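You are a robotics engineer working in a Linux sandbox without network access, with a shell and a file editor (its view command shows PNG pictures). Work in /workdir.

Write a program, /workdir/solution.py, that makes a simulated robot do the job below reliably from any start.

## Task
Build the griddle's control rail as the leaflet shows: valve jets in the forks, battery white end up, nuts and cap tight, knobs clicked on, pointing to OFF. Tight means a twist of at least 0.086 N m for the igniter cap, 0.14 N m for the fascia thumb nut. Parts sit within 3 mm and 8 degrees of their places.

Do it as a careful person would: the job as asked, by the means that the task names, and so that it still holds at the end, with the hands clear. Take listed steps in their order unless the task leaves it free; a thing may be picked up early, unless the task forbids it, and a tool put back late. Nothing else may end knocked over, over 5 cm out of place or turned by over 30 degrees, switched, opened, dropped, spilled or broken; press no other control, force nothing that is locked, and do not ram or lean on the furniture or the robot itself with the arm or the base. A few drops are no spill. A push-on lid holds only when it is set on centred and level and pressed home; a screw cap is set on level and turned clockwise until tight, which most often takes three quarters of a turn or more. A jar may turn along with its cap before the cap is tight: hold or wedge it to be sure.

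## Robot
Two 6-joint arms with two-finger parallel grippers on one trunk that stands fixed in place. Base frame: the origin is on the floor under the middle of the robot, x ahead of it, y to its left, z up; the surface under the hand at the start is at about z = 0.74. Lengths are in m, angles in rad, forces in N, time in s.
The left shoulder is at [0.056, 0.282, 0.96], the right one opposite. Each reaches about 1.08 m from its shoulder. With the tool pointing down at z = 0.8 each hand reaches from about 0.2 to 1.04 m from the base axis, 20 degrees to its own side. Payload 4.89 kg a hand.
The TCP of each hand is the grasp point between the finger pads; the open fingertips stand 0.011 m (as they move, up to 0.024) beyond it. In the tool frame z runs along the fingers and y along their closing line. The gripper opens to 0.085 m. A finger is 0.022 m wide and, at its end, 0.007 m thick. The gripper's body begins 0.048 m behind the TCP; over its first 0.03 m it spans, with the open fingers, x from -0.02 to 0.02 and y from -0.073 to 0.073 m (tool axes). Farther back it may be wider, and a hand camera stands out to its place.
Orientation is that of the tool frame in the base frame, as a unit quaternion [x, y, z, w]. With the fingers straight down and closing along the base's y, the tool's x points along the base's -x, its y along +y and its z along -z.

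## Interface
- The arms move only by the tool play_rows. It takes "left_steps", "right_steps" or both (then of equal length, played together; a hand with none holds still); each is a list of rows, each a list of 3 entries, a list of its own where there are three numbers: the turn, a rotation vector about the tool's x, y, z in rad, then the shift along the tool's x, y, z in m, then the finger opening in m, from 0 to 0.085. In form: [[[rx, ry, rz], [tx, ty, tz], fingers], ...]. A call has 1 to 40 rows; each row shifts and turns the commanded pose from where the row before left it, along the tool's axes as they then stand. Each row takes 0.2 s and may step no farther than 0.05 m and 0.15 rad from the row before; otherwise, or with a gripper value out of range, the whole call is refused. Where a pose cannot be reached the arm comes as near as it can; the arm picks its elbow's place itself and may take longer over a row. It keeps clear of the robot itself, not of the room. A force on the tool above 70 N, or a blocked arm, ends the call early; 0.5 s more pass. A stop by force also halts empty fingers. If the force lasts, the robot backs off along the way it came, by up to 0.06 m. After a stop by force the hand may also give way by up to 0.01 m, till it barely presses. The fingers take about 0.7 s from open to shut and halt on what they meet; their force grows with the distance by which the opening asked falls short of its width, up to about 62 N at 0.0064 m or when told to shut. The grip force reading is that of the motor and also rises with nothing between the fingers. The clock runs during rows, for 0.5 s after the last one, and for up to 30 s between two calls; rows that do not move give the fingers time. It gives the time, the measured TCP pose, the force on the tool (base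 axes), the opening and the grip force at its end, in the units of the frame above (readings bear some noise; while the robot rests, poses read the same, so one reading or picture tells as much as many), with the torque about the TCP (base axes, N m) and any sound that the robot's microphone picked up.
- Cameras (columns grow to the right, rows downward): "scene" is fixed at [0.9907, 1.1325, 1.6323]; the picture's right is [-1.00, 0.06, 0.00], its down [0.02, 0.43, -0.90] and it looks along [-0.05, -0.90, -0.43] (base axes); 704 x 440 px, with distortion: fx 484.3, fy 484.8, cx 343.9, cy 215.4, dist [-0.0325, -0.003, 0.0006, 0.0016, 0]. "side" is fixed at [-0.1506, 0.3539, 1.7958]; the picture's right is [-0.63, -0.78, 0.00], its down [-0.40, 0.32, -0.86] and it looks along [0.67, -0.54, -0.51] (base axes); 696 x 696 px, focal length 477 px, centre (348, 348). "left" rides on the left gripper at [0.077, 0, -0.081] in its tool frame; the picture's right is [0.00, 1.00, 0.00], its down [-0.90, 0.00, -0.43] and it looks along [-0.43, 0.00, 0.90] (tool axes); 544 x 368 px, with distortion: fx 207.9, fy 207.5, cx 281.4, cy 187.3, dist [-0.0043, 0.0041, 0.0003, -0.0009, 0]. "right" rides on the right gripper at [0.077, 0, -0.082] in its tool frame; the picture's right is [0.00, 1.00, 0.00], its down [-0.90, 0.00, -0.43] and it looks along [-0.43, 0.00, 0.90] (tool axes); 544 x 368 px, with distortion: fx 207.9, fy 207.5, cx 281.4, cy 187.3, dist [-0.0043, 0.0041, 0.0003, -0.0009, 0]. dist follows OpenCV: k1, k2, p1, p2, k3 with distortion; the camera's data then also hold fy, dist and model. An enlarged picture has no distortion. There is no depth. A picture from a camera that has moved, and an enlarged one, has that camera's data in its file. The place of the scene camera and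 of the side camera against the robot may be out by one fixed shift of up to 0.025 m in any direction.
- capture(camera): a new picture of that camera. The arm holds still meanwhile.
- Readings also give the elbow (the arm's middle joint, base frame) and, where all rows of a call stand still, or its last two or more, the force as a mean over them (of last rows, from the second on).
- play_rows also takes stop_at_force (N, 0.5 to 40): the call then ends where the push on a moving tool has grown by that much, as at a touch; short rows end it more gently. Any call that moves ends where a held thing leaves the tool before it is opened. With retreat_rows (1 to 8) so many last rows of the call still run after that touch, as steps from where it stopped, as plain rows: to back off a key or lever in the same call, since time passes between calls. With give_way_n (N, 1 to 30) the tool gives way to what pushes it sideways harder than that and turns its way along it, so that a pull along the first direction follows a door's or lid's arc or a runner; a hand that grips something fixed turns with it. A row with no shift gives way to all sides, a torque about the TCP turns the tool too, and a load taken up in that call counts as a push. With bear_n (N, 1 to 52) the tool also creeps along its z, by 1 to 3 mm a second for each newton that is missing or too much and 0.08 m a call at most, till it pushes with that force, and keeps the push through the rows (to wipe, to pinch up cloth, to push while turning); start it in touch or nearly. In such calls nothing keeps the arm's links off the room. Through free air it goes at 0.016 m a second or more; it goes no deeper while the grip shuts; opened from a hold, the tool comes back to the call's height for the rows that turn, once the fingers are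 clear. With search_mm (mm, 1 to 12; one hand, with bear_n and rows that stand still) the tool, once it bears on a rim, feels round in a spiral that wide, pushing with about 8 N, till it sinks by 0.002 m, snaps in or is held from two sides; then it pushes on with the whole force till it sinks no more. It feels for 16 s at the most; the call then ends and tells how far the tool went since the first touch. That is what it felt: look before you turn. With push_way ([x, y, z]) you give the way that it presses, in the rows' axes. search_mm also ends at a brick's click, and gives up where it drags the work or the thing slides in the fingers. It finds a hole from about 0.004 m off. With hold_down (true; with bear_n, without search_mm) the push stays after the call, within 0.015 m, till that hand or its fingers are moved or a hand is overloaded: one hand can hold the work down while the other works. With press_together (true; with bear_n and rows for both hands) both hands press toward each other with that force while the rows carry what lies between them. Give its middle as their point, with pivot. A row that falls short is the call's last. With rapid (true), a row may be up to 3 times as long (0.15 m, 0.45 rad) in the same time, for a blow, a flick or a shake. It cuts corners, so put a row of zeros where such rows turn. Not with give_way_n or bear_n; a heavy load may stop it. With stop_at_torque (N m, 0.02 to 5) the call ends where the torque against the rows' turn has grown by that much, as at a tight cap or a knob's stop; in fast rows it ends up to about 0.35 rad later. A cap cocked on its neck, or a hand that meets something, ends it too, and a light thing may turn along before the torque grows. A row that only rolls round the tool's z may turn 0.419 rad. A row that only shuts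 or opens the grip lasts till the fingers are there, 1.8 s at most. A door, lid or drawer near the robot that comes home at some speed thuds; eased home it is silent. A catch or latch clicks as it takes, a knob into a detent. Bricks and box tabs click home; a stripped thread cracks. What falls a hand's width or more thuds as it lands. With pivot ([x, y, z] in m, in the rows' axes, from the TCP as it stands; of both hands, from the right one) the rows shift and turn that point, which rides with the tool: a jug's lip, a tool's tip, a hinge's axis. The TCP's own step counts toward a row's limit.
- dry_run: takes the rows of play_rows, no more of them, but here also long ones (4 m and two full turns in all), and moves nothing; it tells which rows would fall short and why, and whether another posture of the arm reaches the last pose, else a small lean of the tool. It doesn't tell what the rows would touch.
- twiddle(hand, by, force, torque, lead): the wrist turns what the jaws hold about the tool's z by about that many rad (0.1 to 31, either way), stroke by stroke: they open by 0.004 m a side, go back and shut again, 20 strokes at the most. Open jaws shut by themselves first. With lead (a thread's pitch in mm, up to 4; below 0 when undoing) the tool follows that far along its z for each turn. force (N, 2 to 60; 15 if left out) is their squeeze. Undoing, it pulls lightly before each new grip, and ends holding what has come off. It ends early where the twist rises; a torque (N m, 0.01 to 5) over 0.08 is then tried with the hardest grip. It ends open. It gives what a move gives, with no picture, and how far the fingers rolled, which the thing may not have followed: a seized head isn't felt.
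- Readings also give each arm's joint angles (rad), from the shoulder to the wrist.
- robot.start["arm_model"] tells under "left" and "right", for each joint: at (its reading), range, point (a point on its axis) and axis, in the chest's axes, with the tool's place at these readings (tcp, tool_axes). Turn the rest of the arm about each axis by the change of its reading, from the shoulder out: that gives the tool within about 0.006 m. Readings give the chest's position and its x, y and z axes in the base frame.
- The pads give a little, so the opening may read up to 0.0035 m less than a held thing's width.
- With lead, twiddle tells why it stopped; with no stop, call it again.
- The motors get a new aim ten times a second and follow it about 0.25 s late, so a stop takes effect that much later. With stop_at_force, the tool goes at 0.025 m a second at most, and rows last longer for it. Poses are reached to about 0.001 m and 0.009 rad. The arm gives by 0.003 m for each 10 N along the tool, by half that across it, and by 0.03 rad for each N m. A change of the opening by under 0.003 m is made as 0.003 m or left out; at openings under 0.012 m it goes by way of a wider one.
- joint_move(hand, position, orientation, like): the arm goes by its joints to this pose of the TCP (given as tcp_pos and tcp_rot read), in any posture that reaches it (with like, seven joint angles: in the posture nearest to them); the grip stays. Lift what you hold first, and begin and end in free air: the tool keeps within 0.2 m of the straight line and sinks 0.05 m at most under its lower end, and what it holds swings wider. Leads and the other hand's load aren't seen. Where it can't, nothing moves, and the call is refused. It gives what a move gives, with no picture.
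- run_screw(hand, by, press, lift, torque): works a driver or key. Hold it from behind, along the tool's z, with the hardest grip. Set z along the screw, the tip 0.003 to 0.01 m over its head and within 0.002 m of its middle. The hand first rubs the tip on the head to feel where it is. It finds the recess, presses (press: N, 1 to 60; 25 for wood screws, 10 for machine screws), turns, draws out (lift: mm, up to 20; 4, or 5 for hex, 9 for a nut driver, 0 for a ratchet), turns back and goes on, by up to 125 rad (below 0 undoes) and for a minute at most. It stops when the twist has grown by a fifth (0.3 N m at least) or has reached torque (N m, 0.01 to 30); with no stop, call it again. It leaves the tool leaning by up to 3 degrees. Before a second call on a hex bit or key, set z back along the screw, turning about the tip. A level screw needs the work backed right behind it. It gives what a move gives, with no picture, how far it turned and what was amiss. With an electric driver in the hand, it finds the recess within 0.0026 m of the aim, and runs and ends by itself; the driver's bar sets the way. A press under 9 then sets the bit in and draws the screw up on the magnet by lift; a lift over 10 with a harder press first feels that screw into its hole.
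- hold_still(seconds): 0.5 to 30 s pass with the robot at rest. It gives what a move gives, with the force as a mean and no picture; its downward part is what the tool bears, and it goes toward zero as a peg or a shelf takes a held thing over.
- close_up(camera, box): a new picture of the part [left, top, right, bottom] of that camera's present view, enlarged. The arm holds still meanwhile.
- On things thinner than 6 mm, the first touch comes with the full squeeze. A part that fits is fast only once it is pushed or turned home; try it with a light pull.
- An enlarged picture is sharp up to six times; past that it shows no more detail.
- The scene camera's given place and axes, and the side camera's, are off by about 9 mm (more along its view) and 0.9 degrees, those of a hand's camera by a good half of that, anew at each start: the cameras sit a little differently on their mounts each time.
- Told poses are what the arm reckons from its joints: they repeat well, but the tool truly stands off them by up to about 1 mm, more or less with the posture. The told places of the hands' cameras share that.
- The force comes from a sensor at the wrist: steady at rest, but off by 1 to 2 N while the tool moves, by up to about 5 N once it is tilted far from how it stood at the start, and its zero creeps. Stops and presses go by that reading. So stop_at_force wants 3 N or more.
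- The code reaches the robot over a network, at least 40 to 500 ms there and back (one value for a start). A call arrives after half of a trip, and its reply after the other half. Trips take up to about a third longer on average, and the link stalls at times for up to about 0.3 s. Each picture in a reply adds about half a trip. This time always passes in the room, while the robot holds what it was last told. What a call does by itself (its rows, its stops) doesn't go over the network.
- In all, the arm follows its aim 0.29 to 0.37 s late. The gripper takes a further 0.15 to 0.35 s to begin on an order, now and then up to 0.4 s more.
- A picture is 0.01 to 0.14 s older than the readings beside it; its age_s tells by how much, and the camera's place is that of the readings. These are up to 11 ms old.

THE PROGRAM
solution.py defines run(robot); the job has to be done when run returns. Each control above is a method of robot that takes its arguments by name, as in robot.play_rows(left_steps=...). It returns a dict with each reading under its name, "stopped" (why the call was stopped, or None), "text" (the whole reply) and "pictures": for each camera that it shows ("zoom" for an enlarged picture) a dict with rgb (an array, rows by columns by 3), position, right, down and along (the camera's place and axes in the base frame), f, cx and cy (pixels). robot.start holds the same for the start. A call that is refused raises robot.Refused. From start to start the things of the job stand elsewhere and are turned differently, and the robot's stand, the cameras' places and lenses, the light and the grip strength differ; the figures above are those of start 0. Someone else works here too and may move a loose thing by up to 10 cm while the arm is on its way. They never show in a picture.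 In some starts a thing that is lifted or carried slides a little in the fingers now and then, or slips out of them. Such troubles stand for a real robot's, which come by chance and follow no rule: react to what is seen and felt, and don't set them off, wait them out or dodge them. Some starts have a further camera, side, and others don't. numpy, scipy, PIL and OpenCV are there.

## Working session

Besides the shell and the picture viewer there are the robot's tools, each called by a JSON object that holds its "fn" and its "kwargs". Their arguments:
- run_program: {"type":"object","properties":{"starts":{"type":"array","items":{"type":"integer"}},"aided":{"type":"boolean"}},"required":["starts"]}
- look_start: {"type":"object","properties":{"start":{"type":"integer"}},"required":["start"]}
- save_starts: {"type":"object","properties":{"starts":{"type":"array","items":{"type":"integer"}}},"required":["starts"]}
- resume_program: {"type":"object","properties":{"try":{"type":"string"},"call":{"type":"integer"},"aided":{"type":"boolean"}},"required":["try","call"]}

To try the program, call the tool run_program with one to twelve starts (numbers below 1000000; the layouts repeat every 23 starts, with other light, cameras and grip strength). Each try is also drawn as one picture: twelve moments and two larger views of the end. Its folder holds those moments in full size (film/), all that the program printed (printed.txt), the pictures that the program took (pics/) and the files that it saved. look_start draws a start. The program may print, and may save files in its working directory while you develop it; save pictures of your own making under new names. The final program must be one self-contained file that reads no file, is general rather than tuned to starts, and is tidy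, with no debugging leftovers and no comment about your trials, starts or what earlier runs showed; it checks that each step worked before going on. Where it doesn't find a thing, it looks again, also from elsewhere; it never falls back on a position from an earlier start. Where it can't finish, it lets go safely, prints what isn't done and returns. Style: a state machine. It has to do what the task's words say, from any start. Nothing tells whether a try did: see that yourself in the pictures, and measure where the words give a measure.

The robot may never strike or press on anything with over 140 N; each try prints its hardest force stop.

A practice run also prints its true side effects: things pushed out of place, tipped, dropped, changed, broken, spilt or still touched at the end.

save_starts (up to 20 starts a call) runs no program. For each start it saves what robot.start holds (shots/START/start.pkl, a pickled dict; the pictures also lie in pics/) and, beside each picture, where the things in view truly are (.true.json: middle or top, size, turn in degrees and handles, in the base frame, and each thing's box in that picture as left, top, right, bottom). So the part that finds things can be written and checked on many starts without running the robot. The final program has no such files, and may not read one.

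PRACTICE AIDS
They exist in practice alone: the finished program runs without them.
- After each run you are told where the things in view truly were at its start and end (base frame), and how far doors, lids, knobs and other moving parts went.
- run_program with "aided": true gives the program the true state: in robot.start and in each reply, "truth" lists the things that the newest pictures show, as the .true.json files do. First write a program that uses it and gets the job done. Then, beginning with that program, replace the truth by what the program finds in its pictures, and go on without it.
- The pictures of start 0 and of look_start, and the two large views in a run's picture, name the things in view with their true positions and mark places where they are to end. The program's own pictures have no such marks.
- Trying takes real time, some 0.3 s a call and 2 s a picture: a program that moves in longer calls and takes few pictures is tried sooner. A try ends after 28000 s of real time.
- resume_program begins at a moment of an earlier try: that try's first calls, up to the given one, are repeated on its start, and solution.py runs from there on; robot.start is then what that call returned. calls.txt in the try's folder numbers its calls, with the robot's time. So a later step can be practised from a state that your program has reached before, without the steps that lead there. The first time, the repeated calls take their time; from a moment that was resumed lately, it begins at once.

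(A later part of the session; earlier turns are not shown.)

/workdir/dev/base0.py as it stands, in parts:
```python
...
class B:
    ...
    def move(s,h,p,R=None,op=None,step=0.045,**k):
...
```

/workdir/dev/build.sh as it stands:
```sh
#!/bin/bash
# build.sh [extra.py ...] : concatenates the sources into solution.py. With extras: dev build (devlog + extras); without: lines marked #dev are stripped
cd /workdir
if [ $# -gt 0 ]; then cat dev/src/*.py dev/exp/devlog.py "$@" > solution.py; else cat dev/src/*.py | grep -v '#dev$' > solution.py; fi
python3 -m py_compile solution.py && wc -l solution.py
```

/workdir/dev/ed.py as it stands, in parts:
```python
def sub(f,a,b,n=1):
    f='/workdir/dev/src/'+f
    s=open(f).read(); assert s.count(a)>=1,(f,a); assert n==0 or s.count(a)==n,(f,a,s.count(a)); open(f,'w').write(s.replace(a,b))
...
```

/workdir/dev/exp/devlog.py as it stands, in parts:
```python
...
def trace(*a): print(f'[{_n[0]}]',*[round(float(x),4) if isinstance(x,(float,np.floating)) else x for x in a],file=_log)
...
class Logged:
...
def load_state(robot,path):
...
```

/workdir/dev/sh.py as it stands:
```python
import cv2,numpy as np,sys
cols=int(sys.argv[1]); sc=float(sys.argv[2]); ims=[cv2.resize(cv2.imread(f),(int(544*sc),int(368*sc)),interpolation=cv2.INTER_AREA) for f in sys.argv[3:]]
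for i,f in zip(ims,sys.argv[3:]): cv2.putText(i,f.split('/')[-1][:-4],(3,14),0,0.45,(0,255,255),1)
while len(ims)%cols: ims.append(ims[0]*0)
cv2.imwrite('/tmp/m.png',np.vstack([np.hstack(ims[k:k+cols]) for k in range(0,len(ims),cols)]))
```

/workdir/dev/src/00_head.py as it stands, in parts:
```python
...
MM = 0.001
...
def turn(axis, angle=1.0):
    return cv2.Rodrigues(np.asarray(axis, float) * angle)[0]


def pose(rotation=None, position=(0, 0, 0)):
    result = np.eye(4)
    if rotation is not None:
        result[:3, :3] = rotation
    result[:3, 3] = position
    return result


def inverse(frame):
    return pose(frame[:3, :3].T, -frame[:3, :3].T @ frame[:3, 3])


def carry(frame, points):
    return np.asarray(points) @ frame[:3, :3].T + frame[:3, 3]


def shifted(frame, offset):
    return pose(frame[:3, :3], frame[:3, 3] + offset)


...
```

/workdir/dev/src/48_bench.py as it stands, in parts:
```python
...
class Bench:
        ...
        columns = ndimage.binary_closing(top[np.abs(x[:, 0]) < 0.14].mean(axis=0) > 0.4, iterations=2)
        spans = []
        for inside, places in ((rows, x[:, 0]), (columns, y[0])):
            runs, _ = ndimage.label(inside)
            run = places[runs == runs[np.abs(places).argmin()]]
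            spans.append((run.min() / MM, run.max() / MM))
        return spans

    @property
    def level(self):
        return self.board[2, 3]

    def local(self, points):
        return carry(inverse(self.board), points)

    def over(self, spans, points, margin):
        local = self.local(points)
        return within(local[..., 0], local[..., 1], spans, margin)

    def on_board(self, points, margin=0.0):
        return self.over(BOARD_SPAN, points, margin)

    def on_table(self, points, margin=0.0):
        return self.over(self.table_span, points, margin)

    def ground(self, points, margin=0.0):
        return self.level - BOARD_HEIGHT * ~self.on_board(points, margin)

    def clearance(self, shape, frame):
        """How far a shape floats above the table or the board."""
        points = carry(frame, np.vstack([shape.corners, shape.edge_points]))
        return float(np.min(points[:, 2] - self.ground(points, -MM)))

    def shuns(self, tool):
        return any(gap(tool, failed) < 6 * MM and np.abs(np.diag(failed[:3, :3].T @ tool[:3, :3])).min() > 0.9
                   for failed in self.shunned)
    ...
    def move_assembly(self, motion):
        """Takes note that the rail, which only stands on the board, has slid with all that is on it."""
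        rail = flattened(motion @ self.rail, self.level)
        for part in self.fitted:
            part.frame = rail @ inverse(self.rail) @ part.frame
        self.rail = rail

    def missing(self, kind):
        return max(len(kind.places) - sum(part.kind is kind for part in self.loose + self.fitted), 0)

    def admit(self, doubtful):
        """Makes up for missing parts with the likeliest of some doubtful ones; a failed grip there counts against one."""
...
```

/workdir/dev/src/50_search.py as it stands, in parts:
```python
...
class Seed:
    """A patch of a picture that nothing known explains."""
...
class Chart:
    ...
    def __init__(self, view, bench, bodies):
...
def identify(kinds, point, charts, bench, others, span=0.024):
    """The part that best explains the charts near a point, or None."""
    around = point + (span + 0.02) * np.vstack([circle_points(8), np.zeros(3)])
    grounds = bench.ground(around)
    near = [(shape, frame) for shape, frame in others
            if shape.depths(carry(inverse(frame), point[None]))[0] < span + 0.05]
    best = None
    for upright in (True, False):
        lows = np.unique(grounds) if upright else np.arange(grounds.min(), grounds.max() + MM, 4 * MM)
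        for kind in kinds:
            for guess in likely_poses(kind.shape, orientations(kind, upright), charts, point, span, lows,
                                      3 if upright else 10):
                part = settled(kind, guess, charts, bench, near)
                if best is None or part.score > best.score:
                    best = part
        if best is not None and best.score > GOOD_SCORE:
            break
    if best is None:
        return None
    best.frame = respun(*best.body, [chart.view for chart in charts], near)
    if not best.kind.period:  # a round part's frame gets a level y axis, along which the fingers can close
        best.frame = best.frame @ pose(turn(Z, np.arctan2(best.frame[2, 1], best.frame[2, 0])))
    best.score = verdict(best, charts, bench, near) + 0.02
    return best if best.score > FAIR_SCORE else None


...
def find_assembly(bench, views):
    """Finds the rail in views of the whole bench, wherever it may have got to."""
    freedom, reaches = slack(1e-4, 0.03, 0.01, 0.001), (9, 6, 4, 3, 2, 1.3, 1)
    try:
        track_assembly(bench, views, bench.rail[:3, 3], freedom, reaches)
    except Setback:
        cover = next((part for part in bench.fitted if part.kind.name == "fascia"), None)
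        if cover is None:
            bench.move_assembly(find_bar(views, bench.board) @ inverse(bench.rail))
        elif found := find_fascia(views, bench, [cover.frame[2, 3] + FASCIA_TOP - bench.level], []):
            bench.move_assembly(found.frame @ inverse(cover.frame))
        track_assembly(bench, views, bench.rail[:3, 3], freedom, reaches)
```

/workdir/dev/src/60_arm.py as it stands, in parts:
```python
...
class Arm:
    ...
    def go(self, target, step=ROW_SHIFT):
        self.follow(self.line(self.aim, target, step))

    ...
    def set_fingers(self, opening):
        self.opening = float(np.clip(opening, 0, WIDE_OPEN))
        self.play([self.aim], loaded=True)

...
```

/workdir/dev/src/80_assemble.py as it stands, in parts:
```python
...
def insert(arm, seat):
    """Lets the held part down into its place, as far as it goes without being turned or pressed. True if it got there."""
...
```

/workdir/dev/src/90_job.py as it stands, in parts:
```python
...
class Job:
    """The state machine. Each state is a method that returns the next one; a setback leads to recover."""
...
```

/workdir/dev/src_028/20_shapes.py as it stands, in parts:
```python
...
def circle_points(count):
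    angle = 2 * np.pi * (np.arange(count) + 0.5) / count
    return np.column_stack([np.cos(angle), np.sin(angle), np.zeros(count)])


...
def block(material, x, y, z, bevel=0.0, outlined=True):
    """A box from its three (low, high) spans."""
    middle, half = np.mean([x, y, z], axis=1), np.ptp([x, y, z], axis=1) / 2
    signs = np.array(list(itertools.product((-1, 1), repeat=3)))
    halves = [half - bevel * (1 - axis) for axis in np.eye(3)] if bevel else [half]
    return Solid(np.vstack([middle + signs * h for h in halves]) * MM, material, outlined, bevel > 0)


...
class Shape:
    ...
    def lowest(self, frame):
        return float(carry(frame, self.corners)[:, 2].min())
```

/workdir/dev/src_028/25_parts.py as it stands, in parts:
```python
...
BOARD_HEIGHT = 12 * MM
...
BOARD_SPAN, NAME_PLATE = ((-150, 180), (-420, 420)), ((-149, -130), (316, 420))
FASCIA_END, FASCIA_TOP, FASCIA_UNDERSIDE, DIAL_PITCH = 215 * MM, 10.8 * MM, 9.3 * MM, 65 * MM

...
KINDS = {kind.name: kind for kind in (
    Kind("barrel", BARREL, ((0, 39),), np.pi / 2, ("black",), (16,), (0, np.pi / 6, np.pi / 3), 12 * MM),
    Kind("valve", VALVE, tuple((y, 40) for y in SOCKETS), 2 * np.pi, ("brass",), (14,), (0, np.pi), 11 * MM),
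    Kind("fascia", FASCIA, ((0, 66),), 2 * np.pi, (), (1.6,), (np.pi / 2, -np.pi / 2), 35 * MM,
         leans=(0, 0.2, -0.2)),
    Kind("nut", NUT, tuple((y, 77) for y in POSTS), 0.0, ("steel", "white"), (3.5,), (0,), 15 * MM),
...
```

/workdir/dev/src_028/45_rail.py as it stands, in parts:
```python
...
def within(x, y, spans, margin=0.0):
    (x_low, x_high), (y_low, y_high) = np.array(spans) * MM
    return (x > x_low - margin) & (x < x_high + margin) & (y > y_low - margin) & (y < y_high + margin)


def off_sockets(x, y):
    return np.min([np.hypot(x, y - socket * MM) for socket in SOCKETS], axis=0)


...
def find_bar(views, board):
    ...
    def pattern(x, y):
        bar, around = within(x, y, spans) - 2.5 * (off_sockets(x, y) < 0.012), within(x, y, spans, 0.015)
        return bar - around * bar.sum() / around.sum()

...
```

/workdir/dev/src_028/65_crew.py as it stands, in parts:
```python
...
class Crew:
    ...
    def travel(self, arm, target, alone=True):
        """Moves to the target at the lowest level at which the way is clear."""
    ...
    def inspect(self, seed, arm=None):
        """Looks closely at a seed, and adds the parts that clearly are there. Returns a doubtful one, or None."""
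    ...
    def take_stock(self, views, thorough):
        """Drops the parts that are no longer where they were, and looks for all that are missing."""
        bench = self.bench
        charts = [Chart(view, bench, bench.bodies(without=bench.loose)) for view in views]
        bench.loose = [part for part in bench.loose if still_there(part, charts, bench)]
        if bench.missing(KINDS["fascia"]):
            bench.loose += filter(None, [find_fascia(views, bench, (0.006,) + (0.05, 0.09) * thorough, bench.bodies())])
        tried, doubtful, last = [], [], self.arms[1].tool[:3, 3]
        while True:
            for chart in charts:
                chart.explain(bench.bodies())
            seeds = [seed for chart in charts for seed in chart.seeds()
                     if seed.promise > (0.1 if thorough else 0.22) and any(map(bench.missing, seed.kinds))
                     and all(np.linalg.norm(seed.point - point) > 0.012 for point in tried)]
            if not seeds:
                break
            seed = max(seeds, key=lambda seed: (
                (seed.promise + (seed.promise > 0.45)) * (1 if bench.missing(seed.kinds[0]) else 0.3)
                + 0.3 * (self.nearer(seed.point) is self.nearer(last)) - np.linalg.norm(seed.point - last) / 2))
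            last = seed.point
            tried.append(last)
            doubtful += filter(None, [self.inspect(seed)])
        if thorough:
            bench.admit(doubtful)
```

```bash
cd /workdir/dev; cat exp/chaos2.py; cat exp/none.py; grep -n "SAVED" ../runs/033_start99/log.txt; head -5 ../runs/033_start99/calls.txt; grep -n "ground(\|clearance(" src/*.py | cut -c1-150; grep -n "29, 29\|-16, 16" src/*.py | cut -c1-160
```

```text
STATE='/workdir/runs/028_start54/state6.pk'
def resumed(robot):
    robot = Logged(robot)
    crew, s = load_state(robot, STATE)
    job = Job.__new__(Job); real = Crew
    globals()['Crew'] = lambda r: crew
    job.__init__(robot); globals()['Crew'] = real
    return job
_count = {}
def once(key, n=1):
    _count[key] = _count.get(key, 0) + 1
    return _count[key] == n
_lower = lower
def lower(arm, seat, depth, force=4):
    name = arm.held.kind.name
    if name in ('knob',) and once('drop' + name, 3):
        tool = aligned(arm, seat)
        arm.go(shifted(tool, max(arm.aim[2, 3] - tool[2, 3], 0) * Z))
        arm.go(shifted(tool, (arm.held.kind.entry - 0.003) * Z), step=0.004)
        trace('INJECT drop', name)
        arm.set_fingers(arm.width + 0.008)
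        arm.go(shifted(arm.aim, 0.04 * Z))
        arm.set_fingers(0)
    return _lower(arm, seat, depth, force)
_tighten = tighten
def tighten(arm, upright, wanted):
    r = _tighten(arm, upright, wanted)
    if arm.held.kind.name == 'nut' and once('unscrew', 1) or arm.held.kind.name == 'cap' and once('unscrewcap'):
        trace('INJECT unscrew'); return 0
    return r
_click = click_home
def click_home(arm, seat):
    if once('deaf', 2):
        trace('INJECT deaf')
        note = arm.take_note
        def deaf(reply): note(reply); arm.heard = ''
        arm.take_note = deaf
        try: return _click(arm, seat)
        finally: del arm.take_note
    return _click(arm, seat)
FASTENINGS['knob'] = click_home
_unscrew = unscrew
def unscrew(arm, pitch):
    if arm.held.kind.name == 'cap' and once('noundo'):
        trace('INJECT no undo'); arm.set_fingers(0); return
    _unscrew(arm, pitch)
def run(robot):
    resumed(robot).run()

167:[114] SAVED state1.pk
206:[133] SAVED state2.pk
244:[151] SAVED state3.pk
304:[184] SAVED state4.pk
342:[202] SAVED state5.pk
386:[226] SAVED state6.pk
441:[257] SAVED state7.pk
517:[302] SAVED state8.pk
552:[318] SAVED state9.pk
601:[345] SAVED state10.pk
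643:[366] SAVED state11.pk
691:[391] SAVED state12.pk
733:[412] SAVED state13.pk
780:[436] SAVED state14.pk
1 2.3 s play_rows
2 5.5 s play_rows
3 5.6 s close_up
4 7.8 s play_rows
5 7.9 s close_up
src/48_bench.py:49:    def ground(self, points, margin=0.0):
src/48_bench.py:52:    def clearance(self, shape, frame):
src/48_bench.py:55:        return float(np.min(points[:, 2] - self.ground(points, -MM)))
src/50_search.py:77:                ground = self.bench.ground(self.view.on_level(pixel, self.bench.level + 0.012))
src/50_search.py:189:    play = min([bench.clearance(shape, frame)]
src/50_search.py:203:        frame = shifted(frame, -bench.clearance(shape, frame) * Z)
src/50_search.py:214:    grounds = bench.ground(around)
src/50_search.py:256:    feet = np.column_stack([corners[:, :2], bench.ground(corners, -2 * MM)])
src/55_grips.py:99:    def above_ground(self, points):
src/55_grips.py:104:        return float(min(np.min(points[:, 2] - self.bench.ground(points, 3.5 * MM)), leaflet.min()))
src/55_grips.py:117:        return all(self.above_ground(knuckle[None]) > KNUCKLE.radius
src/55_grips.py:122:        return self.above_ground(carry(frame, shape.corners)) > margin and self.off_things(shape, frame, margin) >= margin
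src/55_grips.py:132:        return self.bench.clearance(shape, frame) > -MM and self.off_things(shape, frame, 0.01) >= 0.01
src/55_grips.py:140:                and self.above_ground(carry(tool, shut.corners)) > 1.2 * MM
src/55_grips.py:141:                and self.above_ground(carry(tool, opened.corners[opened.corners[:, 2] < 0])) > 3 * MM + margin
src/55_grips.py:151:        return (arm.kinematics.reaches(tool) and self.above_ground(carry(tool, shut.corners)) > 0.5 * MM
src/55_grips.py:152:                and self.above_ground(carry(tool, shut.corners[shut.corners[:, 2] < 0])) > margin
src/55_grips.py:165:        points[:, 2] = bench.ground(points)
src/77_haul.py:29:        hold = shifted(hold, (1.2 * MM - np.min(corners[:, 2] - bench.ground(corners, 3 * MM))) * Z)
src/25_parts.py:16:    pieces = [block("black", (-16, 16), (-210, 210), (15, 39), 1.0),
src/25_parts.py:17:              block("steel", (-16, 16), (-16, 16), (39, 51)),
src/25_parts.py:36:    pieces = [block("sage", (-29, 29), (-215, 215), (0, 10.8)), rim(11.4, (0, 0, 10.8))]
src/45_rail.py:82:    top, spans = 45 * MM, ((-16, 16), (-210, 210))
src/50_search.py:269:        spans = (-29, 29), (-215, 215)
```

```bash
cd /workdir/dev; python3 - <<'EOF'
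import sys; sys.path.insert(0,'/workdir/dev')
from ed import *
sub('25_parts.py','''FASCIA_END, FASCIA_TOP,''','''BAR_SPAN, FASCIA_SPAN = ((-16, 16), (-210, 210)), ((-29, 29), (-215, 215))
BAR_TOP, FASCIA_END, FASCIA_TOP,''')
sub('25_parts.py','''DIAL_PITCH = 215 * MM,''','''DIAL_PITCH = 39 * MM, 215 * MM,''')
sub('25_parts.py','block("black", (-16, 16), (-210, 210), (15, 39), 1.0)','block("black", *BAR_SPAN, (15, 39), 1.0)')
sub('25_parts.py','block("sage", (-29, 29), (-215, 215), (0, 10.8))','block("sage", *FASCIA_SPAN, (0, 10.8))')
sub('45_rail.py','''    top, spans = 45 * MM, ((-16, 16), (-210, 210))
''','''    top = BAR_TOP + 6 * MM
''')
sub('45_rail.py','''within(x, y, spans) - 2.5 * (off_sockets(x, y) < 0.012), within(x, y, spans, 0.015)''','''within(x, y, BAR_SPAN) - 2.5 * (off_sockets(x, y) < 0.012), within(x, y, BAR_SPAN, 0.015)''')
sub('50_search.py','''        spans = (-29, 29), (-215, 215)
        return 1.5 * (within(x, y, spans) & (off_sockets(x, y) > 0.028)) - 0.5 * within(x, y, spans, 0.016)''','''        return 1.5 * (within(x, y, FASCIA_SPAN) & (off_sockets(x, y) > 0.028)) - 0.5 * within(x, y, FASCIA_SPAN, 0.016)''')
sub('48_bench.py','''    def clearance(self, shape, frame):
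        """How far a shape floats above the table or the board."""
        points = carry(frame, np.vstack([shape.corners, shape.edge_points]))
        return float(np.min(points[:, 2] - self.ground(points, -MM)))
''','''    @property
    def cover(self):
        """The fascia, once it is on the rail."""
        return next((part for part in self.fitted if part.kind.name == "fascia"), None)

    @property
    def deck(self):
        """The spans, in the rail's frame, and the level of the top of what is built so far."""
        return (FASCIA_SPAN, self.cover.frame[2, 3] + FASCIA_TOP) if self.cover else (BAR_SPAN, self.level + BAR_TOP)

    def footing(self, points):
        """The level on which things at those points would rest: the table, the board or the deck."""
        (spans, top), (x, y, _) = self.deck, carry(inverse(self.rail), points).T
        return np.where(within(x, y, spans, -2 * MM) & (points[:, 2] > top - 8 * MM), top, self.ground(points, -MM))

    def clearance(self, shape, frame):
        """How far a shape floats above its footing."""
        points = carry(frame, np.vstack([shape.corners, shape.edge_points]))
        return float(np.min(points[:, 2] - self.footing(points)))
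''')
sub('50_search.py','''    around = point + (span + 0.02) * np.vstack([circle_points(8), np.zeros(3)])
    grounds = bench.ground(around)
''','''    grounds = bench.footing(point + (span + 0.02) * np.vstack([circle_points(8), np.zeros(3)]))
    grounds = grounds[grounds > grounds.max() - 2 * BOARD_HEIGHT]
''')
sub('50_search.py','''        cover = next((part for part in bench.fitted if part.kind.name == "fascia"), None)
        if cover is None:
''','''        if bench.cover is None:
''')
sub('50_search.py','''[cover.frame[2, 3] + FASCIA_TOP - bench.level], []):
            bench.move_assembly(found.frame @ inverse(cover.frame))''','''[bench.deck[1] - bench.level], []):
            bench.move_assembly(found.frame @ inverse(bench.cover.frame))''')
sub('65_crew.py','''        if thorough:
            bench.admit(doubtful)''','''        if bench.fitted or thorough:
            self.search_deck()
        if thorough:
            bench.admit(doubtful)

    def search_deck(self):
        """Looks along the top of what is built for missing parts that have fallen onto it."""
        bench = self.bench
        for y in np.linspace(-0.192, 0.192, 9):
            if kinds := [kind for kind in KINDS.values() if kind.telltales and bench.missing(kind)]:
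                self.inspect(Seed(carry(bench.rail, (0, y, bench.deck[1] - bench.level + 0.012)), kinds, 1))''')
EOF
cat > exp/deck.py <<'EOF'
def resumed(robot, path):
    robot = Logged(robot)
    crew, s = load_state(robot, path)
    job = Job.__new__(Job); real = Crew
    globals()['Crew'] = lambda r: crew
    job.__init__(robot); globals()['Crew'] = real
    return job
DROPS = {}
_present = present
def present(crew, move):
    name = move.part.kind.name
    if DROPS.get(name):
        x, y, h, tilt = DROPS[name].pop(0)
        arm, bench = move.arm, crew.bench
        tool = move.target @ inverse(arm.held.frame)
        tool = tool @ pose(turn(Y, tilt))
        frame = tool @ arm.held.frame
        goal = carry(bench.rail, (x, y, 0))
        c = carry(frame, arm.held.kind.shape.centre)
        tool = shifted(tool, np.r_[goal[:2] - c[:2], bench.deck[1] + h - arm.held.kind.shape.lowest(frame)])
        crew.travel(arm, shifted(tool, 0.05 * Z))
        arm.go(tool, step=0.01)
        trace('INJECT drop', name)
        arm.set_fingers(arm.width + 0.008)
        arm.go(shifted(arm.aim, 0.06 * Z))
        arm.set_fingers(0)
    return _present(crew, move)
def run(robot):
    exec(open('/workdir/dev/exp/deck_cfg.txt').read(), globals())
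    job = resumed(robot, STATE)
    job.look_round_ = job.look_round
    look = job.look_round
    first = [True]
    def look_round():
        if first[0]:
            first[0] = False
            return job.choose
        return look()
    job.look_round = look_round
    tick = job.tick_off
    def tick_off():
        r = tick()
        return r if any(DROPS.values()) or len(job.crew.bench.fitted) < UNTIL else None
    job.tick_off = tick_off
    job.run()
EOF
cat > exp/deck_cfg.txt <<'EOF'
STATE='/workdir/runs/033_start99/state6.pk'
UNTIL=11
DROPS.update(nut=[(0.005,-0.11,0.015,0.0),(0.0,0.04,0.012,0.5)], battery=[(0.0,-0.04,0.003,0.0)], cap=[(0.003,0.04,0.01,0.0)], knob=[(0.0,-0.045,0.015,0.3)])
EOF
./build.sh exp/deck.py; grep -n "^226 \|^227 " ../runs/033_start99/calls.txt
```

```text
2881 solution.py
226:226 417.1 s close_up
227:227 420.7 s play_rowscat: exp/deck.py: No such file or directory
```

{"fn": "resume_program", "kwargs": {"try": "033_start99", "call": 226, "aided": true}}

```text
start 99: the program crashed; ended at 417 s after 0 calls; force stops 0; side effects: none; picture: runs/034_start99/film.png
truly, at the start (base frame, m): gas valve middle [0.722, 0.266, 0.783], turned -127.0 degrees; gas valve middle [0.929, 0.216, 0.783], turned -61.0 degrees; gas valve middle [0.765, 0.17, 0.783], turned -119.0 degrees; gas valve middle [0.674, 0.154, 0.783], turned 110.0 degrees; igniter barrel middle [0.654, 0.039, 0.778], turned 44.0 degrees; igniter battery middle [0.876, -0.074, 0.777], turned -5.0 degrees; control fascia middle [0.925, -0.115, 0.757], turned -90.0 degrees; burner knob middle [0.812, -0.558, 0.753], turned 122.0 degrees; burner knob middle [0.633, -0.407, 0.759], turned -35.0 degrees; burner knob middle [0.9, -0.456, 0.765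], turned 0.0 degrees; burner knob middle [0.743, -0.377, 0.765], turned -67.0 degrees; igniter cap middle [0.607, -0.06, 0.754], turned 173.0 degrees; fascia thumb nut middle [0.634, -0.111, 0.749], turned -64.0 degrees; fascia thumb nut middle [0.677, -0.29, 0.759], turned 16.0 degrees; gas rail middle [0.795, -0.102, 0.798], turned -90.0 degrees; griddle board middle [0.81, -0.115, 0.753], turned -90.0 degrees
truly, at the end (base frame, m): gas valve middle [0.81, -0.035, 0.823], turned -90.0 degrees; gas valve middle [0.81, -0.195, 0.823], turned -90.0 degrees; gas valve middle [0.81, 0.03, 0.823], turned -90.0 degrees; gas valve middle [0.81, -0.26, 0.823], turned -90.0 degrees; igniter barrel middle [0.796, -0.115, 0.818], turned 0.0 degrees; igniter battery middle [0.876, -0.074, 0.777], turned -5.0 degrees; control fascia middle [0.796, -0.116, 0.824], turned -90.0 degrees; burner knob middle [0.812, -0.558, 0.753], turned 122.0 degrees; burner knob middle [0.633, -0.407, 0.759], turned -34.0 degrees; burner knob middle [0.9, -0.456, 0.765], turned 0.0 degrees; burner knob middle [0.743, -0.377, 0.765], turned -67.0 degrees; igniter cap middle [0.607, -0.06, 0.754], turned 173.0 degrees; fascia thumb nut middle [0.634, -0.111, 0.749], turned -64.0 degrees; fascia thumb nut middle [0.677, -0.29, 0.759], turned 16.0 degrees; gas rail middle [0.795, -0.102, 0.798], turned -90.0 degrees; griddle board middle [0.81, -0.115, 0.753], turned -90.0 degrees
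Traceback (most recent call last):
  File "solution.py", line 2827, in run
    Job(robot).run()
    ~~~^^^^^^^
  File "solution.py", line 2640, in __init__
    self.robot, self.crew = robot, Crew(robot)
                                   ~~~~^^^^^^^
  File "solution.py", line 1748, in __init__
    self.arms = [Arm(robot, hand) for hand in HANDS]
                 ~~~^^^^^^^^^^^^^
  File "solution.py", line 1589, in __init__
    self.camera = Camera(robot.start["pictures"][hand], self.tool)
                         ~~~~~~~~~~~~~~~~~~~~~~~^^^^^^
KeyError: 'left'
```

```bash
cd /workdir/dev; ./build.sh dev/exp/deck.py
```

```text
2926 solution.py
```

{"fn": "resume_program", "kwargs": {"try": "033_start99", "call": 226, "aided": true}}

```text
start 99: the program ran to its end; ended at 1606 s after 466 calls; force stops 0; side effects: none; picture: runs/035_start99/film.png
truly, at the start (base frame, m): gas valve middle [0.722, 0.266, 0.783], turned -127.0 degrees; gas valve middle [0.929, 0.216, 0.783], turned -61.0 degrees; gas valve middle [0.765, 0.17, 0.783], turned -119.0 degrees; gas valve middle [0.674, 0.154, 0.783], turned 110.0 degrees; igniter barrel middle [0.654, 0.039, 0.778], turned 44.0 degrees; igniter battery middle [0.876, -0.074, 0.777], turned -5.0 degrees; control fascia middle [0.925, -0.115, 0.757], turned -90.0 degrees; burner knob middle [0.812, -0.558, 0.753], turned 122.0 degrees; burner knob middle [0.633, -0.407, 0.759], turned -35.0 degrees; burner knob middle [0.9, -0.456, 0.765], turned 0.0 degrees; burner knob middle [0.743, -0.377, 0.765], turned -67.0 degrees; igniter cap middle [0.607, -0.06, 0.754], turned 173.0 degrees; fascia thumb nut middle [0.634, -0.111, 0.749], turned -64.0 degrees; fascia thumb nut middle [0.677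, -0.29, 0.759], turned 16.0 degrees; gas rail middle [0.795, -0.102, 0.798], turned -90.0 degrees; griddle board middle [0.81, -0.115, 0.753], turned -90.0 degrees
truly, at the end (base frame, m): gas valve middle [0.811, -0.035, 0.823], turned -90.0 degrees; gas valve middle [0.81, -0.195, 0.823], turned -90.0 degrees; gas valve middle [0.811, 0.03, 0.823], turned -90.0 degrees; igniter battery middle [0.795, -0.115, 0.829], turned 2.0 degrees; control fascia middle [0.796, -0.116, 0.824], turned -90.0 degrees; burner knob middle [0.812, -0.558, 0.753], turned 122.0 degrees; burner knob middle [0.632, -0.407, 0.759], turned -33.0 degrees; burner knob middle [0.9, -0.456, 0.765], turned 0.0 degrees; burner knob middle [0.796, 0.03, 0.846], turned -90.0 degrees; igniter cap middle [0.795, -0.115, 0.848], turned 110.0 degrees; fascia thumb nut middle [0.795, -0.31, 0.837], turned -105.0 degrees; fascia thumb nut middle [0.796, 0.08, 0.837], turned 89.0 degrees; gas rail middle [0.795, -0.102, 0.798], turned -90.0 degrees; griddle board middle [0.81, -0.115, 0.753], turned -90.0 degrees; griddle leaflet middle [1.117, -0.015, 0.873], turned -86.0 degrees
line_up: the nut slipped from the fingers
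line_up: the right arm fell short of its aim
line_up: the battery slipped from the fingers
line_up: the cap slipped from the fingers
line_up: the knob slipped from the fingers
```

```bash
cd /workdir/dev; grep -E "INJECT|SETBACK|inspect|DONE|MOVE|refound" ../runs/035_start99/log.txt | cut -c1-200
```

```text
[227] MOVE nut [ 677.2 -289.7  759.3] yaw 20.7 tilt 0.0 s 0.00 ('right', True, 0.004) [0.7953 0.0801 0.8299]
[229] refound nut [ 677.5 -289.4  759.2] yaw 21.6 tilt 0.0 s 0.69 [ 0.2566  0.2945 -0.0966]
[236] INJECT drop nut
[239] SETBACK the nut slipped from the fingers
[258] inspect [0.7703 0.1118 0.7649] ['nut'] none
[262] inspect [0.8158 0.1154 0.7649] ['nut'] none
[266] inspect [0.8156 0.0958 0.7649] ['barrel', 'cap', 'nut'] none
[270] inspect [0.7757 0.0958 0.7649] ['barrel', 'cap', 'nut'] none
[275] inspect [ 0.8721 -0.0535  0.7649] ['nut'] none
[279] inspect [ 0.7961 -0.3069  0.8417] ['nut'] none
[283] inspect [ 0.7961 -0.2589  0.8417] ['nut'] none
[287] inspect [ 0.7961 -0.2109  0.8417] ['nut'] nut [ 799.9 -223.8  836.7] yaw 103.1 tilt 0.0 s 0.71
[287] MOVE nut [ 799.9 -223.8  836.7] yaw 103.1 tilt 0.0 s 0.71 ('right', True, 0.004) [0.7962 0.0801 0.8299]
[289] refound nut [ 799.9 -224.1  836.7] yaw 103.4 tilt 0.0 s 0.74 [ 0.0113 -0.2967 -0.0626]
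[296] SETBACK the right arm fell short of its aim
[318] inspect [ 0.7623 -0.2103  0.7649] ['nut'] none
[323] inspect [0.8137 0.0994 0.7649] ['nut', 'barrel', 'cap'] none
[327] inspect [0.7657 0.0302 0.7649] ['nut', 'barrel', 'cap'] none
[331] inspect [0.7709 0.1174 0.7649] ['nut', 'barrel', 'cap'] none
[335] inspect [0.814  0.1194 0.7649] ['nut'] none
[339] inspect [0.7656 0.0781 0.7649] ['nut', 'barrel', 'cap'] none
[343] inspect [0.7781 0.1014 0.7649] ['barrel', 'cap', 'nut'] none
[348] inspect [ 0.7629 -0.1607  0.7649] ['nut'] none
[352] inspect [ 0.7623 -0.1907  0.7649] ['nut'] none
[356] inspect [ 0.7656 -0.2621  0.7649] ['nut', 'barrel', 'cap'] nut [ 761.5 -249.1  770.1] yaw 179.1 tilt 117.0 s 0.48
[360] inspect [ 0.7621 -0.0537  0.7649] ['nut'] none
[364] inspect [ 0.7642 -0.0084  0.7649] ['nut', 'barrel', 'cap'] none
[368] inspect [ 0.7609 -0.0211  0.7649] ['nut', 'barrel', 'cap'] none
[372] inspect [ 0.7612 -0.0967  0.7649] ['nut'] nut [766.5 -98.8 765.5] yaw 179.8 tilt 103.9 s 0.49
[376] inspect [ 0.7651 -0.2356  0.7649] ['nut', 'barrel', 'cap'] nut [ 762.1 -247.   768.8] yaw 179.4 tilt 116.7 s 0.50
[380] inspect [ 0.7632 -0.1451  0.7649] ['nut'] none
[384] inspect [ 0.8714 -0.0483  0.7649] ['nut'] none
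[388] inspect [ 0.7962 -0.307   0.8417] ['nut'] none
[392] inspect [ 0.7962 -0.259   0.8417] ['nut'] none
[396] inspect [ 0.7961 -0.211   0.8417] ['nut'] nut [ 800.2 -223.3  836.8] yaw -104.5 tilt 0.0 s 0.77
[396] MOVE nut [ 800.2 -223.3  836.8] yaw -104.5 tilt 0.0 s 0.77 ('right', True, 0.004) [0.7961 0.08   0.8299]
[398] refound nut [ 800.1 -223.7  836.7] yaw -104.7 tilt 0.0 s 0.72 [-0.1485 -0.4329 -0.0657]
[427] DONE nut
[427] MOVE nut [ 635.  -110.9  748.3] yaw -1.8 tilt 22.4 s 0.00 ('right', False, 0.004) [ 0.6831 -0.1638  0.7529]
[429] refound nut [ 635.  -111.   748.3] yaw 3.1 tilt 22.2 s 0.81 [-0.0252 -0.1677 -0.0521]
[441] MOVE nut [ 683.2 -164.2  759.7] yaw -0.0 tilt 0.0 s 0.00 ('right', True, 0.004) [ 0.7966 -0.3101  0.8299]
[443] refound nut [ 682.2 -163.8  759.6] yaw -0.1 tilt 0.0 s 0.72 [-1.0192  0.3869 -0.0752]
[483] DONE nut
[483] MOVE battery [876.3 -73.7 777.8] yaw 119.8 tilt 0.0 s 0.00 ('right', True, 0.004) [ 0.7961 -0.115   0.8049]
[485] refound battery [876.4 -73.1 777.8] yaw 118.9 tilt 0.0 s 0.89 [0.0818 0.5766 0.0398]
[492] INJECT drop battery
[495] SETBACK the battery slipped from the fingers
[514] inspect [ 0.7957 -0.3067  0.8417] ['battery'] none
[518] inspect [ 0.7957 -0.2587  0.8417] ['battery'] none
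[522] inspect [ 0.7958 -0.2107  0.8417] ['battery'] none
[526] inspect [ 0.7958 -0.1627  0.8417] ['battery'] battery [ 795.3 -154.8  855.4] yaw 76.8 tilt 0.0 s 0.86
[526] MOVE battery [ 795.3 -154.8  855.4] yaw 76.8 tilt 0.0 s 0.86 ('right', True, 0.004) [ 0.7958 -0.1147  0.8049]
[528] refound battery [ 795.5 -154.8  855.4] yaw 76.1 tilt 0.0 s 0.87 [ 0.1619 -0.0577  0.0658]
[542] DONE battery
[542] MOVE cap [607.4 -59.6 754.8] yaw 108.3 tilt 0.0 s 0.00 ('right', True, 0.004) [ 0.7965 -0.115   0.8349]
[544] refound cap [607.3 -59.5 754.5] yaw 106.1 tilt 0.0 s 0.88 [-0.1004  0.0778 -0.2257]
[551] INJECT drop cap
[554] SETBACK the cap slipped from the fingers
[573] inspect [0.776  0.098  0.7649] ['barrel', 'cap', 'nut'] none
[577] inspect [0.8158 0.098  0.7649] ['barrel', 'cap', 'nut'] none
[582] inspect [ 0.796  -0.3068  0.8417] ['cap'] none
[586] inspect [ 0.7961 -0.2588  0.8417] ['cap'] none
[590] inspect [ 0.7962 -0.2108  0.8417] ['cap'] none
[594] inspect [ 0.7963 -0.1628  0.8417] ['cap'] none
[598] inspect [ 0.7964 -0.1148  0.8417] ['cap'] none
[602] inspect [ 0.7965 -0.0668  0.8417] ['cap'] cap [799.1 -74.8 844.3] yaw 112.4 tilt 0.0 s 0.85
[602] MOVE cap [799.1 -74.8 844.3] yaw 112.4 tilt 0.0 s 0.85 ('right', True, 0.004) [ 0.7964 -0.1148  0.8349]
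[604] refound cap [799.4 -74.9 844.2] yaw 112.6 tilt 0.0 s 0.87 [ 0.2292 -0.0586 -0.0479]
[629] DONE cap
[629] MOVE knob [ 744.  -376.2  765.9] yaw 22.8 tilt 0.0 s 0.00 ('right', True, 0.004) [0.7968 0.0302 0.8339]
[631] refound knob [ 744.2 -376.2  765.8] yaw 22.5 tilt 0.0 s 0.78 [ 0.2041  0.0428 -0.118 ]
[638] INJECT drop knob
[641] SETBACK the knob slipped from the fingers
[659] inspect [ 0.7959 -0.3068  0.8417] ['knob'] none
[663] inspect [ 0.796  -0.2588  0.8417] ['knob'] none
[667] inspect [ 0.796  -0.2108  0.8417] ['knob'] none
[671] inspect [ 0.7961 -0.1628  0.8417] ['knob'] knob [ 790.5 -159.8  843.7] yaw -2.8 tilt 0.0 s 0.79
[671] MOVE knob [ 790.5 -159.8  843.7] yaw -2.8 tilt 0.0 s 0.79 ('right', True, 0.0025) [0.7963 0.0302 0.8339]
[673] refound knob [ 790.7 -159.6  843.6] yaw -2.5 tilt 0.0 s 0.77 [ 0.1564  0.2858 -0.0953]
[692] DONE knob
```

```bash
cd /workdir/dev; cat > exp/deck_cfg.txt <<'EOF'
STATE='/workdir/runs/033_start99/state1.pk'
UNTIL=5
DROPS.update(valve=[(0.0,-0.045,0.012,0.0),(0.0,0.11,0.016,0.3),(0.003,-0.11,0.025,-0.3),(0.02,0.05,0.02,0.2)])
EOF
python3 - <<'EOF'
s=open('/workdir/dev/exp/deck.py').read()
s=s.replace("    if DROPS.get(name):\n","    _turn[0]+=1\n    if DROPS.get(name) and _turn[0]%2:\n").replace("DROPS = {}","DROPS = {}; _turn=[0]")
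open('/workdir/dev/exp/deck.py','w').write(s)
EOF
./build.sh dev/exp/deck.py
```

```text
2927 solution.py
```

{"fn": "resume_program", "kwargs": {"try": "033_start99", "call": 114, "aided": true}}

```text
start 99: the program ran to its end; ended at 1007 s after 406 calls; force stops 0; side effects: none; picture: runs/036_start99/film.png
truly, at the start (base frame, m): gas valve middle [0.722, 0.266, 0.783], turned -127.0 degrees; gas valve middle [0.929, 0.216, 0.783], turned -61.0 degrees; gas valve middle [0.765, 0.17, 0.783], turned -119.0 degrees; gas valve middle [0.674, 0.154, 0.783], turned 110.0 degrees; igniter barrel middle [0.654, 0.039, 0.778], turned 44.0 degrees; igniter battery middle [0.876, -0.074, 0.777], turned -5.0 degrees; control fascia middle [0.925, -0.115, 0.757], turned -90.0 degrees; burner knob middle [0.812, -0.558, 0.753], turned 122.0 degrees; burner knob middle [0.633, -0.407, 0.759], turned -35.0 degrees; burner knob middle [0.9, -0.456, 0.765], turned 0.0 degrees; burner knob middle [0.743, -0.377, 0.765], turned -67.0 degrees; igniter cap middle [0.607, -0.06, 0.754], turned 173.0 degrees; fascia thumb nut middle [0.634, -0.111, 0.749], turned -64.0 degrees; fascia thumb nut middle [0.677, -0.29, 0.759], turned 16.0 degrees; gas rail middle [0.795, -0.102, 0.798], turned -90.0 degrees; griddle board middle [0.81, -0.115, 0.753], turned -90.0 degrees
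truly, at the end (base frame, m): gas valve middle [0.809, -0.035, 0.823], turned -88.0 degrees; gas valve middle [0.809, 0.03, 0.823], turned -90.0 degrees; gas valve middle [0.81, -0.26, 0.823], turned -89.0 degrees; gas valve middle [0.81, -0.195, 0.823], turned -90.0 degrees; igniter barrel middle [0.795, -0.115, 0.818], turned 0.0 degrees; igniter battery middle [0.844, -0.174, 0.759], turned 54.0 degrees; control fascia middle [0.925, -0.115, 0.757], turned -90.0 degrees; burner knob middle [0.812, -0.558, 0.753], turned 122.0 degrees; burner knob middle [0.633, -0.407, 0.759], turned -34.0 degrees; burner knob middle [0.9, -0.456, 0.765], turned 0.0 degrees; burner knob middle [0.743, -0.377, 0.765], turned -67.0 degrees; igniter cap middle [0.607, -0.06, 0.754], turned 173.0 degrees; fascia thumb nut middle [0.634, -0.111, 0.749], turned -64.0 degrees; fascia thumb nut middle [0.677, -0.29, 0.759], turned 16.0 degrees; gas rail middle [0.794, -0.102, 0.798], turned -90.0 degrees; griddle board middle [0.81, -0.115, 0.753], turned -90.0 degrees
line_up: the valve slipped from the fingers
line_up: the left arm fell short of its aim
line_up: the valve slipped from the fingers
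line_up: the valve slipped from the fingers
set_down: the spot for setting a part down is not free
recover: the valve slipped from the fingers
pick: the fingers did not close well on the valve
pick: the fingers did not close well on the valve
```

```bash
cd /workdir/dev; grep -E "INJECT|SETBACK|inspect|DONE|MOVE|refound|shut" ../runs/036_start99/log.txt | grep -v "none$" | cut -c1-200
```

```text
[115] MOVE valve [674.2 154.3 783.8] yaw -160.3 tilt 0.0 s 0.00 ('right', True, 0.004) [ 0.7955 -0.2596  0.7929]
[117] refound valve [674.9 154.2 783.8] yaw -159.8 tilt 0.0 s 0.77 [ 0.602  -0.0439 -0.0301]
[121] shut 0.0218 0.0221
[124] INJECT drop valve
[127] SETBACK the valve slipped from the fingers
[146] inspect [ 0.978  -0.6181  0.7529] ['valve'] valve [ 970.4 -639.4  756.1] yaw 44.5 tilt 117.2 s 0.46
[166] inspect [ 0.7955 -0.1626  0.8039] ['valve'] valve [ 804.8 -158.5  823.2] yaw -0.2 tilt 0.0 s 0.83
[166] MOVE valve [ 804.8 -158.5  823.2] yaw -0.2 tilt 0.0 s 0.83 ('right', False, 0.004) [ 0.7136 -0.1764  0.7529]
[168] refound valve [ 805.  -158.2  823.2] yaw -0.4 tilt 0.0 s 0.79 [0.261  0.3207 0.0169]
[172] shut 0.0078 0.0081
[180] MOVE valve [722.4 266.3 783.7] yaw -36.7 tilt 0.0 s 0.00 ('left', True, 0.004) [ 0.7955 -0.0346  0.7929]
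[183] refound valve [722.5 266.  783.8] yaw -37.3 tilt 0.0 s 0.76 [ 0.1807 -0.1381  0.0679]
[187] shut 0.0218 0.0221
[199] DONE valve
[199] MOVE valve [929.4 216.4 783.6] yaw 29.0 tilt 0.0 s 0.00 ('left', True, 0.004) [0.7955 0.0303 0.7929]
[201] refound valve [929.8 216.6 783.6] yaw 28.3 tilt 0.0 s 0.74 [ 0.3796  0.2332 -0.0288]
[205] shut 0.0218 0.0221
[208] SETBACK the left arm fell short of its aim
[232] inspect [0.923  0.2065 0.7649] ['valve'] valve [929.8 215.9 783.7] yaw 28.2 tilt 0.0 s 0.83
[232] MOVE valve [929.8 215.9 783.7] yaw 28.2 tilt 0.0 s 0.83 ('left', True, 0.004) [0.7951 0.0305 0.7929]
[234] refound valve [930.2 216.  783.7] yaw 27.4 tilt 0.0 s 0.74 [ 0.363   0.153  -0.0194]
[238] shut 0.0218 0.0221
[250] DONE valve
[250] MOVE valve [765.7 170.1 783.9] yaw -29.0 tilt 0.0 s 0.00 ('left', False, 0.004) [ 0.7146 -0.1104  0.7529]
[252] refound valve [765.7 169.9 783.9] yaw -29.3 tilt 0.0 s 0.78 [ 0.0217 -0.1654 -0.0219]
[256] shut 0.0218 0.0221
[264] MOVE valve [ 728.7 -176.1  783.5] yaw -0.0 tilt 0.0 s 0.00 ('right', True, 0.004) [ 0.7954 -0.2596  0.7929]
[267] refound valve [ 728.4 -176.8  783.5] yaw -0.7 tilt 0.0 s 0.79 [-0.2622 -0.5907 -0.0503]
[271] shut 0.0218 0.0221
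[274] INJECT drop valve
[277] SETBACK the valve slipped from the fingers
[296] inspect [ 0.8579 -0.1909  0.7649] ['valve', 'battery', 'nut'] valve [ 854.5 -206.5  762.7] yaw -134.8 tilt 89.7 s 0.83
[296] MOVE valve [ 726.7 -117.8  783.5] yaw -30.1 tilt 0.0 s 0.00 ('right', True, 0.004) [ 0.7954 -0.2596  0.7929]
[298] refound valve [ 726.4 -117.7  783.4] yaw -30.6 tilt 0.0 s 0.78 [-0.3336  0.2029 -0.1342]
[302] shut 0.0218 0.0221
[314] DONE valve
[314] MOVE valve [ 854.5 -206.5  762.7] yaw -134.8 tilt 89.7 s 0.83 ('right', False, 0.0025) [ 0.7274 -0.1654  0.7638]
[316] refound valve [ 854.6 -206.8  762.8] yaw -134.5 tilt 89.7 s 0.81 [ 0.0063 -0.2576  0.1119]
[320] shut 0.0218 0.0221
[332] inspect [ 0.7203 -0.1891  0.7638] ['valve'] valve [ 712.1 -195.   762.6] yaw -179.9 tilt 90.1 s 0.84
[332] MOVE valve [ 712.1 -195.   762.6] yaw -179.9 tilt 90.1 s 0.84 ('right', False, 0.004) [ 0.7265 -0.1854  0.7529]
[334] refound valve [ 712.  -195.   762.6] yaw -179.7 tilt 90.0 s 0.80 [-0.0937  0.0497  0.0111]
[338] shut 0.0218 0.0221
[346] MOVE valve [ 713.5 -192.8  783.5] yaw -149.9 tilt 0.0 s 0.00 ('right', True, 0.004) [ 0.7954 -0.1945  0.7929]
[348] refound valve [ 714.8 -191.7  783.6] yaw -149.6 tilt 0.0 s 0.77 [1.3492 1.1057 0.0196]
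[352] shut 0.0218 0.0221
[355] INJECT drop valve
[358] SETBACK the valve slipped from the fingers
[377] inspect [ 0.8474 -0.0321  0.7649] ['valve'] valve [856.2 -34.2 777.7] yaw 85.4 tilt 89.5 s 0.68
[381] inspect [ 0.8381 -0.1701  0.7649] ['battery'] battery [ 845.2 -174.1  759.8] yaw -35.9 tilt 91.1 s 0.92
[381] MOVE valve [856.2 -34.2 777.7] yaw 85.4 tilt 89.5 s 0.68 ('right', False, 0.004) [ 0.7408 -0.1147  0.7638]
[383] refound valve [856.4 -34.2 777.6] yaw 85.0 tilt 89.7 s 0.69 [ 0.0947  0.0668 -0.1184]
[387] shut 0.0078 0.0081
[393] SETBACK the spot for setting a part down is not free
[399] SETBACK the valve slipped from the fingers
[418] inspect [ 0.8436 -0.0111  0.7649] ['valve', 'battery', 'nut'] valve [858.  -22.6 763. ] yaw -72.4 tilt 90.0 s 0.83
[418] MOVE valve [858.  -22.6 763. ] yaw -72.4 tilt 90.0 s 0.83 ('left', False, 0.004) [ 0.7375 -0.1438  0.768 ]
[421] refound valve [857.  -23.1 762.9] yaw -72.6 tilt 90.2 s 0.79 [-1.0145 -0.4062  0.0619]
[425] shut 0.008 0.0
[427] SETBACK the fingers did not close well on the valve
[444] inspect [ 0.8493 -0.0082  0.7649] ['valve'] valve [856.7 -23.3 763.2] yaw -74.5 tilt 88.3 s 0.83
[444] MOVE valve [856.7 -23.3 763.2] yaw -74.5 tilt 88.3 s 0.83 ('right', False, 0.004) [ 0.7139 -0.1498  0.7658]
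[446] refound valve [856.8 -23.1 763.2] yaw -74.2 tilt 89.1 s 0.83 [0.1098 0.1515 0.0655]
[450] shut 0.008 0.0
[452] SETBACK the fingers did not close well on the valve
[470] inspect [ 0.8432 -0.0117  0.7649] ['valve'] valve [856.2 -22.9 762.7] yaw -72.9 tilt 90.1 s 0.84
[470] MOVE valve [856.2 -22.9 762.7] yaw -72.9 tilt 90.1 s 0.84 ('right', False, 0.0025) [ 0.7137 -0.1498  0.7638]
[472] refound valve [856.3 -23.  762.8] yaw -72.9 tilt 89.7 s 0.83 [ 0.1199 -0.1158  0.0417]
[476] shut 0.0078 0.0081
[488] inspect [ 0.7208 -0.127   0.7638] ['valve'] valve [ 729.5 -120.   762.7] yaw 0.1 tilt 90.5 s 0.82
[488] MOVE valve [ 729.5 -120.   762.7] yaw 0.1 tilt 90.5 s 0.82 ('right', False, 0.004) [ 0.7171 -0.1329  0.7529]
[490] refound valve [ 729.3 -119.2  762.9] yaw 0.1 tilt 90.6 s 0.82 [-0.2423  0.8158  0.1188]
[494] shut 0.0218 0.0221
[502] MOVE valve [ 724.4 -146.5  783.5] yaw -60.0 tilt 0.0 s 0.00 ('right', True, 0.004) [ 0.7949 -0.1943  0.7929]
[504] refound valve [ 725.6 -145.9  783.4] yaw -60.0 tilt 0.0 s 0.76 [ 1.168   0.6262 -0.1082]
[508] shut 0.0218 0.0221
[520] DONE valve
```

```bash
cd /workdir/dev; python3 sh.py 3 1.1 ../runs/036_start99/refound_421.jpg ../runs/036_start99/refound_446.jpg ../runs/036_start99/refound_472.jpg; grep -E "^\[(42[0-7]|44[5-9]|45[0-2]|47[1-7])\]" ../runs/036_start99/log.txt | cut -c1-200 | grep -v STATE
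```

```text
[420]    . 22 l  [863.9  18.  849. ] F [0.  0.9 0.6] M [-0.11  0.    0.05] w 0.0192 
[421]    * close_up left t=None
[421] refound valve [857.  -23.1 762.9] yaw -72.6 tilt 90.2 s 0.79 [-1.0145 -0.4062  0.0619]
[422]    . 2 l  [863.1  16.2 843.8] F [-0.7  1.1  0.5] M [-0.14 -0.11  0.09] w 0.0192 
[423]    > 12 l {'stop_at_force': 5} [867.7   2.4 786.3] F [0.4 1.1 1.1] M [-0.12  0.06  0.03] w 0.0192 
[424]    . 2 l  [867.7   2.8 785.6] F [-0.6  1.1  0.2] M [-0.15 -0.07  0.06] w 0.0192 
[425]    . 1 l  [868.7   3.1 788.9] F [1.  1.7 5.2] M [-0.14 -0.02  0.06] w 0.0 
[425] shut 0.008 0.0
[426]    . 1 l  [868.5   3.1 789.2] F [-0.8  1.3  0.3] M [-0.17 -0.09  0.06] w 0.0187 
[427]    . 3 l  [863.3  17.6 849.2] F [0.  1.2 0.4] M [-0.16 -0.02  0.02] w 0.0187 
[427] SETBACK the fingers did not close well on the valve
[445]    . 16 r  [874.8 -27.4 848.7] F [ 0.8  0.1 -0.1] M [-0.02  0.11  0.03] w 0.0185 
[446]    * close_up right t=None
[446] refound valve [856.8 -23.1 763.2] yaw -74.2 tilt 89.1 s 0.83 [0.1098 0.1515 0.0655]
[447]    . 2 r  [875.2 -26.6 843.9] F [ 1.3 -0.6 -0.1] M [0.11 0.19 0.05] w 0.0185 
[448]    > 12 r {'stop_at_force': 5} [871.7 -10.9 786.3] F [ 1.2 -0.3 -0.4] M [0.08 0.18 0.05] w 0.0185 
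[449]    . 2 r  [871.8 -11.1 786.4] F [ 0.9 -0.3 -0.3] M [0.08 0.15 0.04] w 0.0185 
[450]    . 1 r  [872.7 -11.3 788.8] F [ 2.5 -1.5  3.1] M [0.23 0.16 0.04] w 0.0 
[450] shut 0.008 0.0
[451]    . 1 r  [872.7 -11.3 788.9] F [ 1.  -0.7 -0.6] M [0.14 0.15 0.03] w 0.0187 
[452]    . 3 r  [875.  -27.8 849.3] F [ 1.  -0.1 -1.3] M [0.08 0.15 0.01] w 0.0187 
[452] SETBACK the fingers did not close well on the valve
[471]    . 15 r  [869.5  -3.6 848.4] F [ 0.6 -0.9  0.4] M [0.12 0.09 0.01] w 0.0156 
[472]    * close_up right t=None
[472] refound valve [856.3 -23.  762.8] yaw -72.9 tilt 89.7 s 0.83 [ 0.1199 -0.1158  0.0417]
[473]    . 2 r  [869.1  -4.4 843.5] F [0.8 0.2 0.8] M [-0.01  0.13  0.03] w 0.0156 
[474]    > 12 r {'stop_at_force': 5} [869.5  -4.6 784.2] F [1.1 0.  0.9] M [0.   0.15 0.02] w 0.0156 
[475]    . 2 r  [869.4  -4.5 784.2] F [ 0.7 -0.1  0.7] M [0.01 0.1  0.02] w 0.0156 
[476]    . 1 r  [869.7  -4.6 783.4] F [ 1.6 -0.3  0.7] M [-0.03  0.19  0.04] w 0.0081 
[476] shut 0.0078 0.0081
[477]    > 7 r {'stop_at_force': 11} [869.3  -4.2 813.5] F [ 0.5 -0.4 -0.4] M [0.06 0.06 0.  ] w 0.0081 
```

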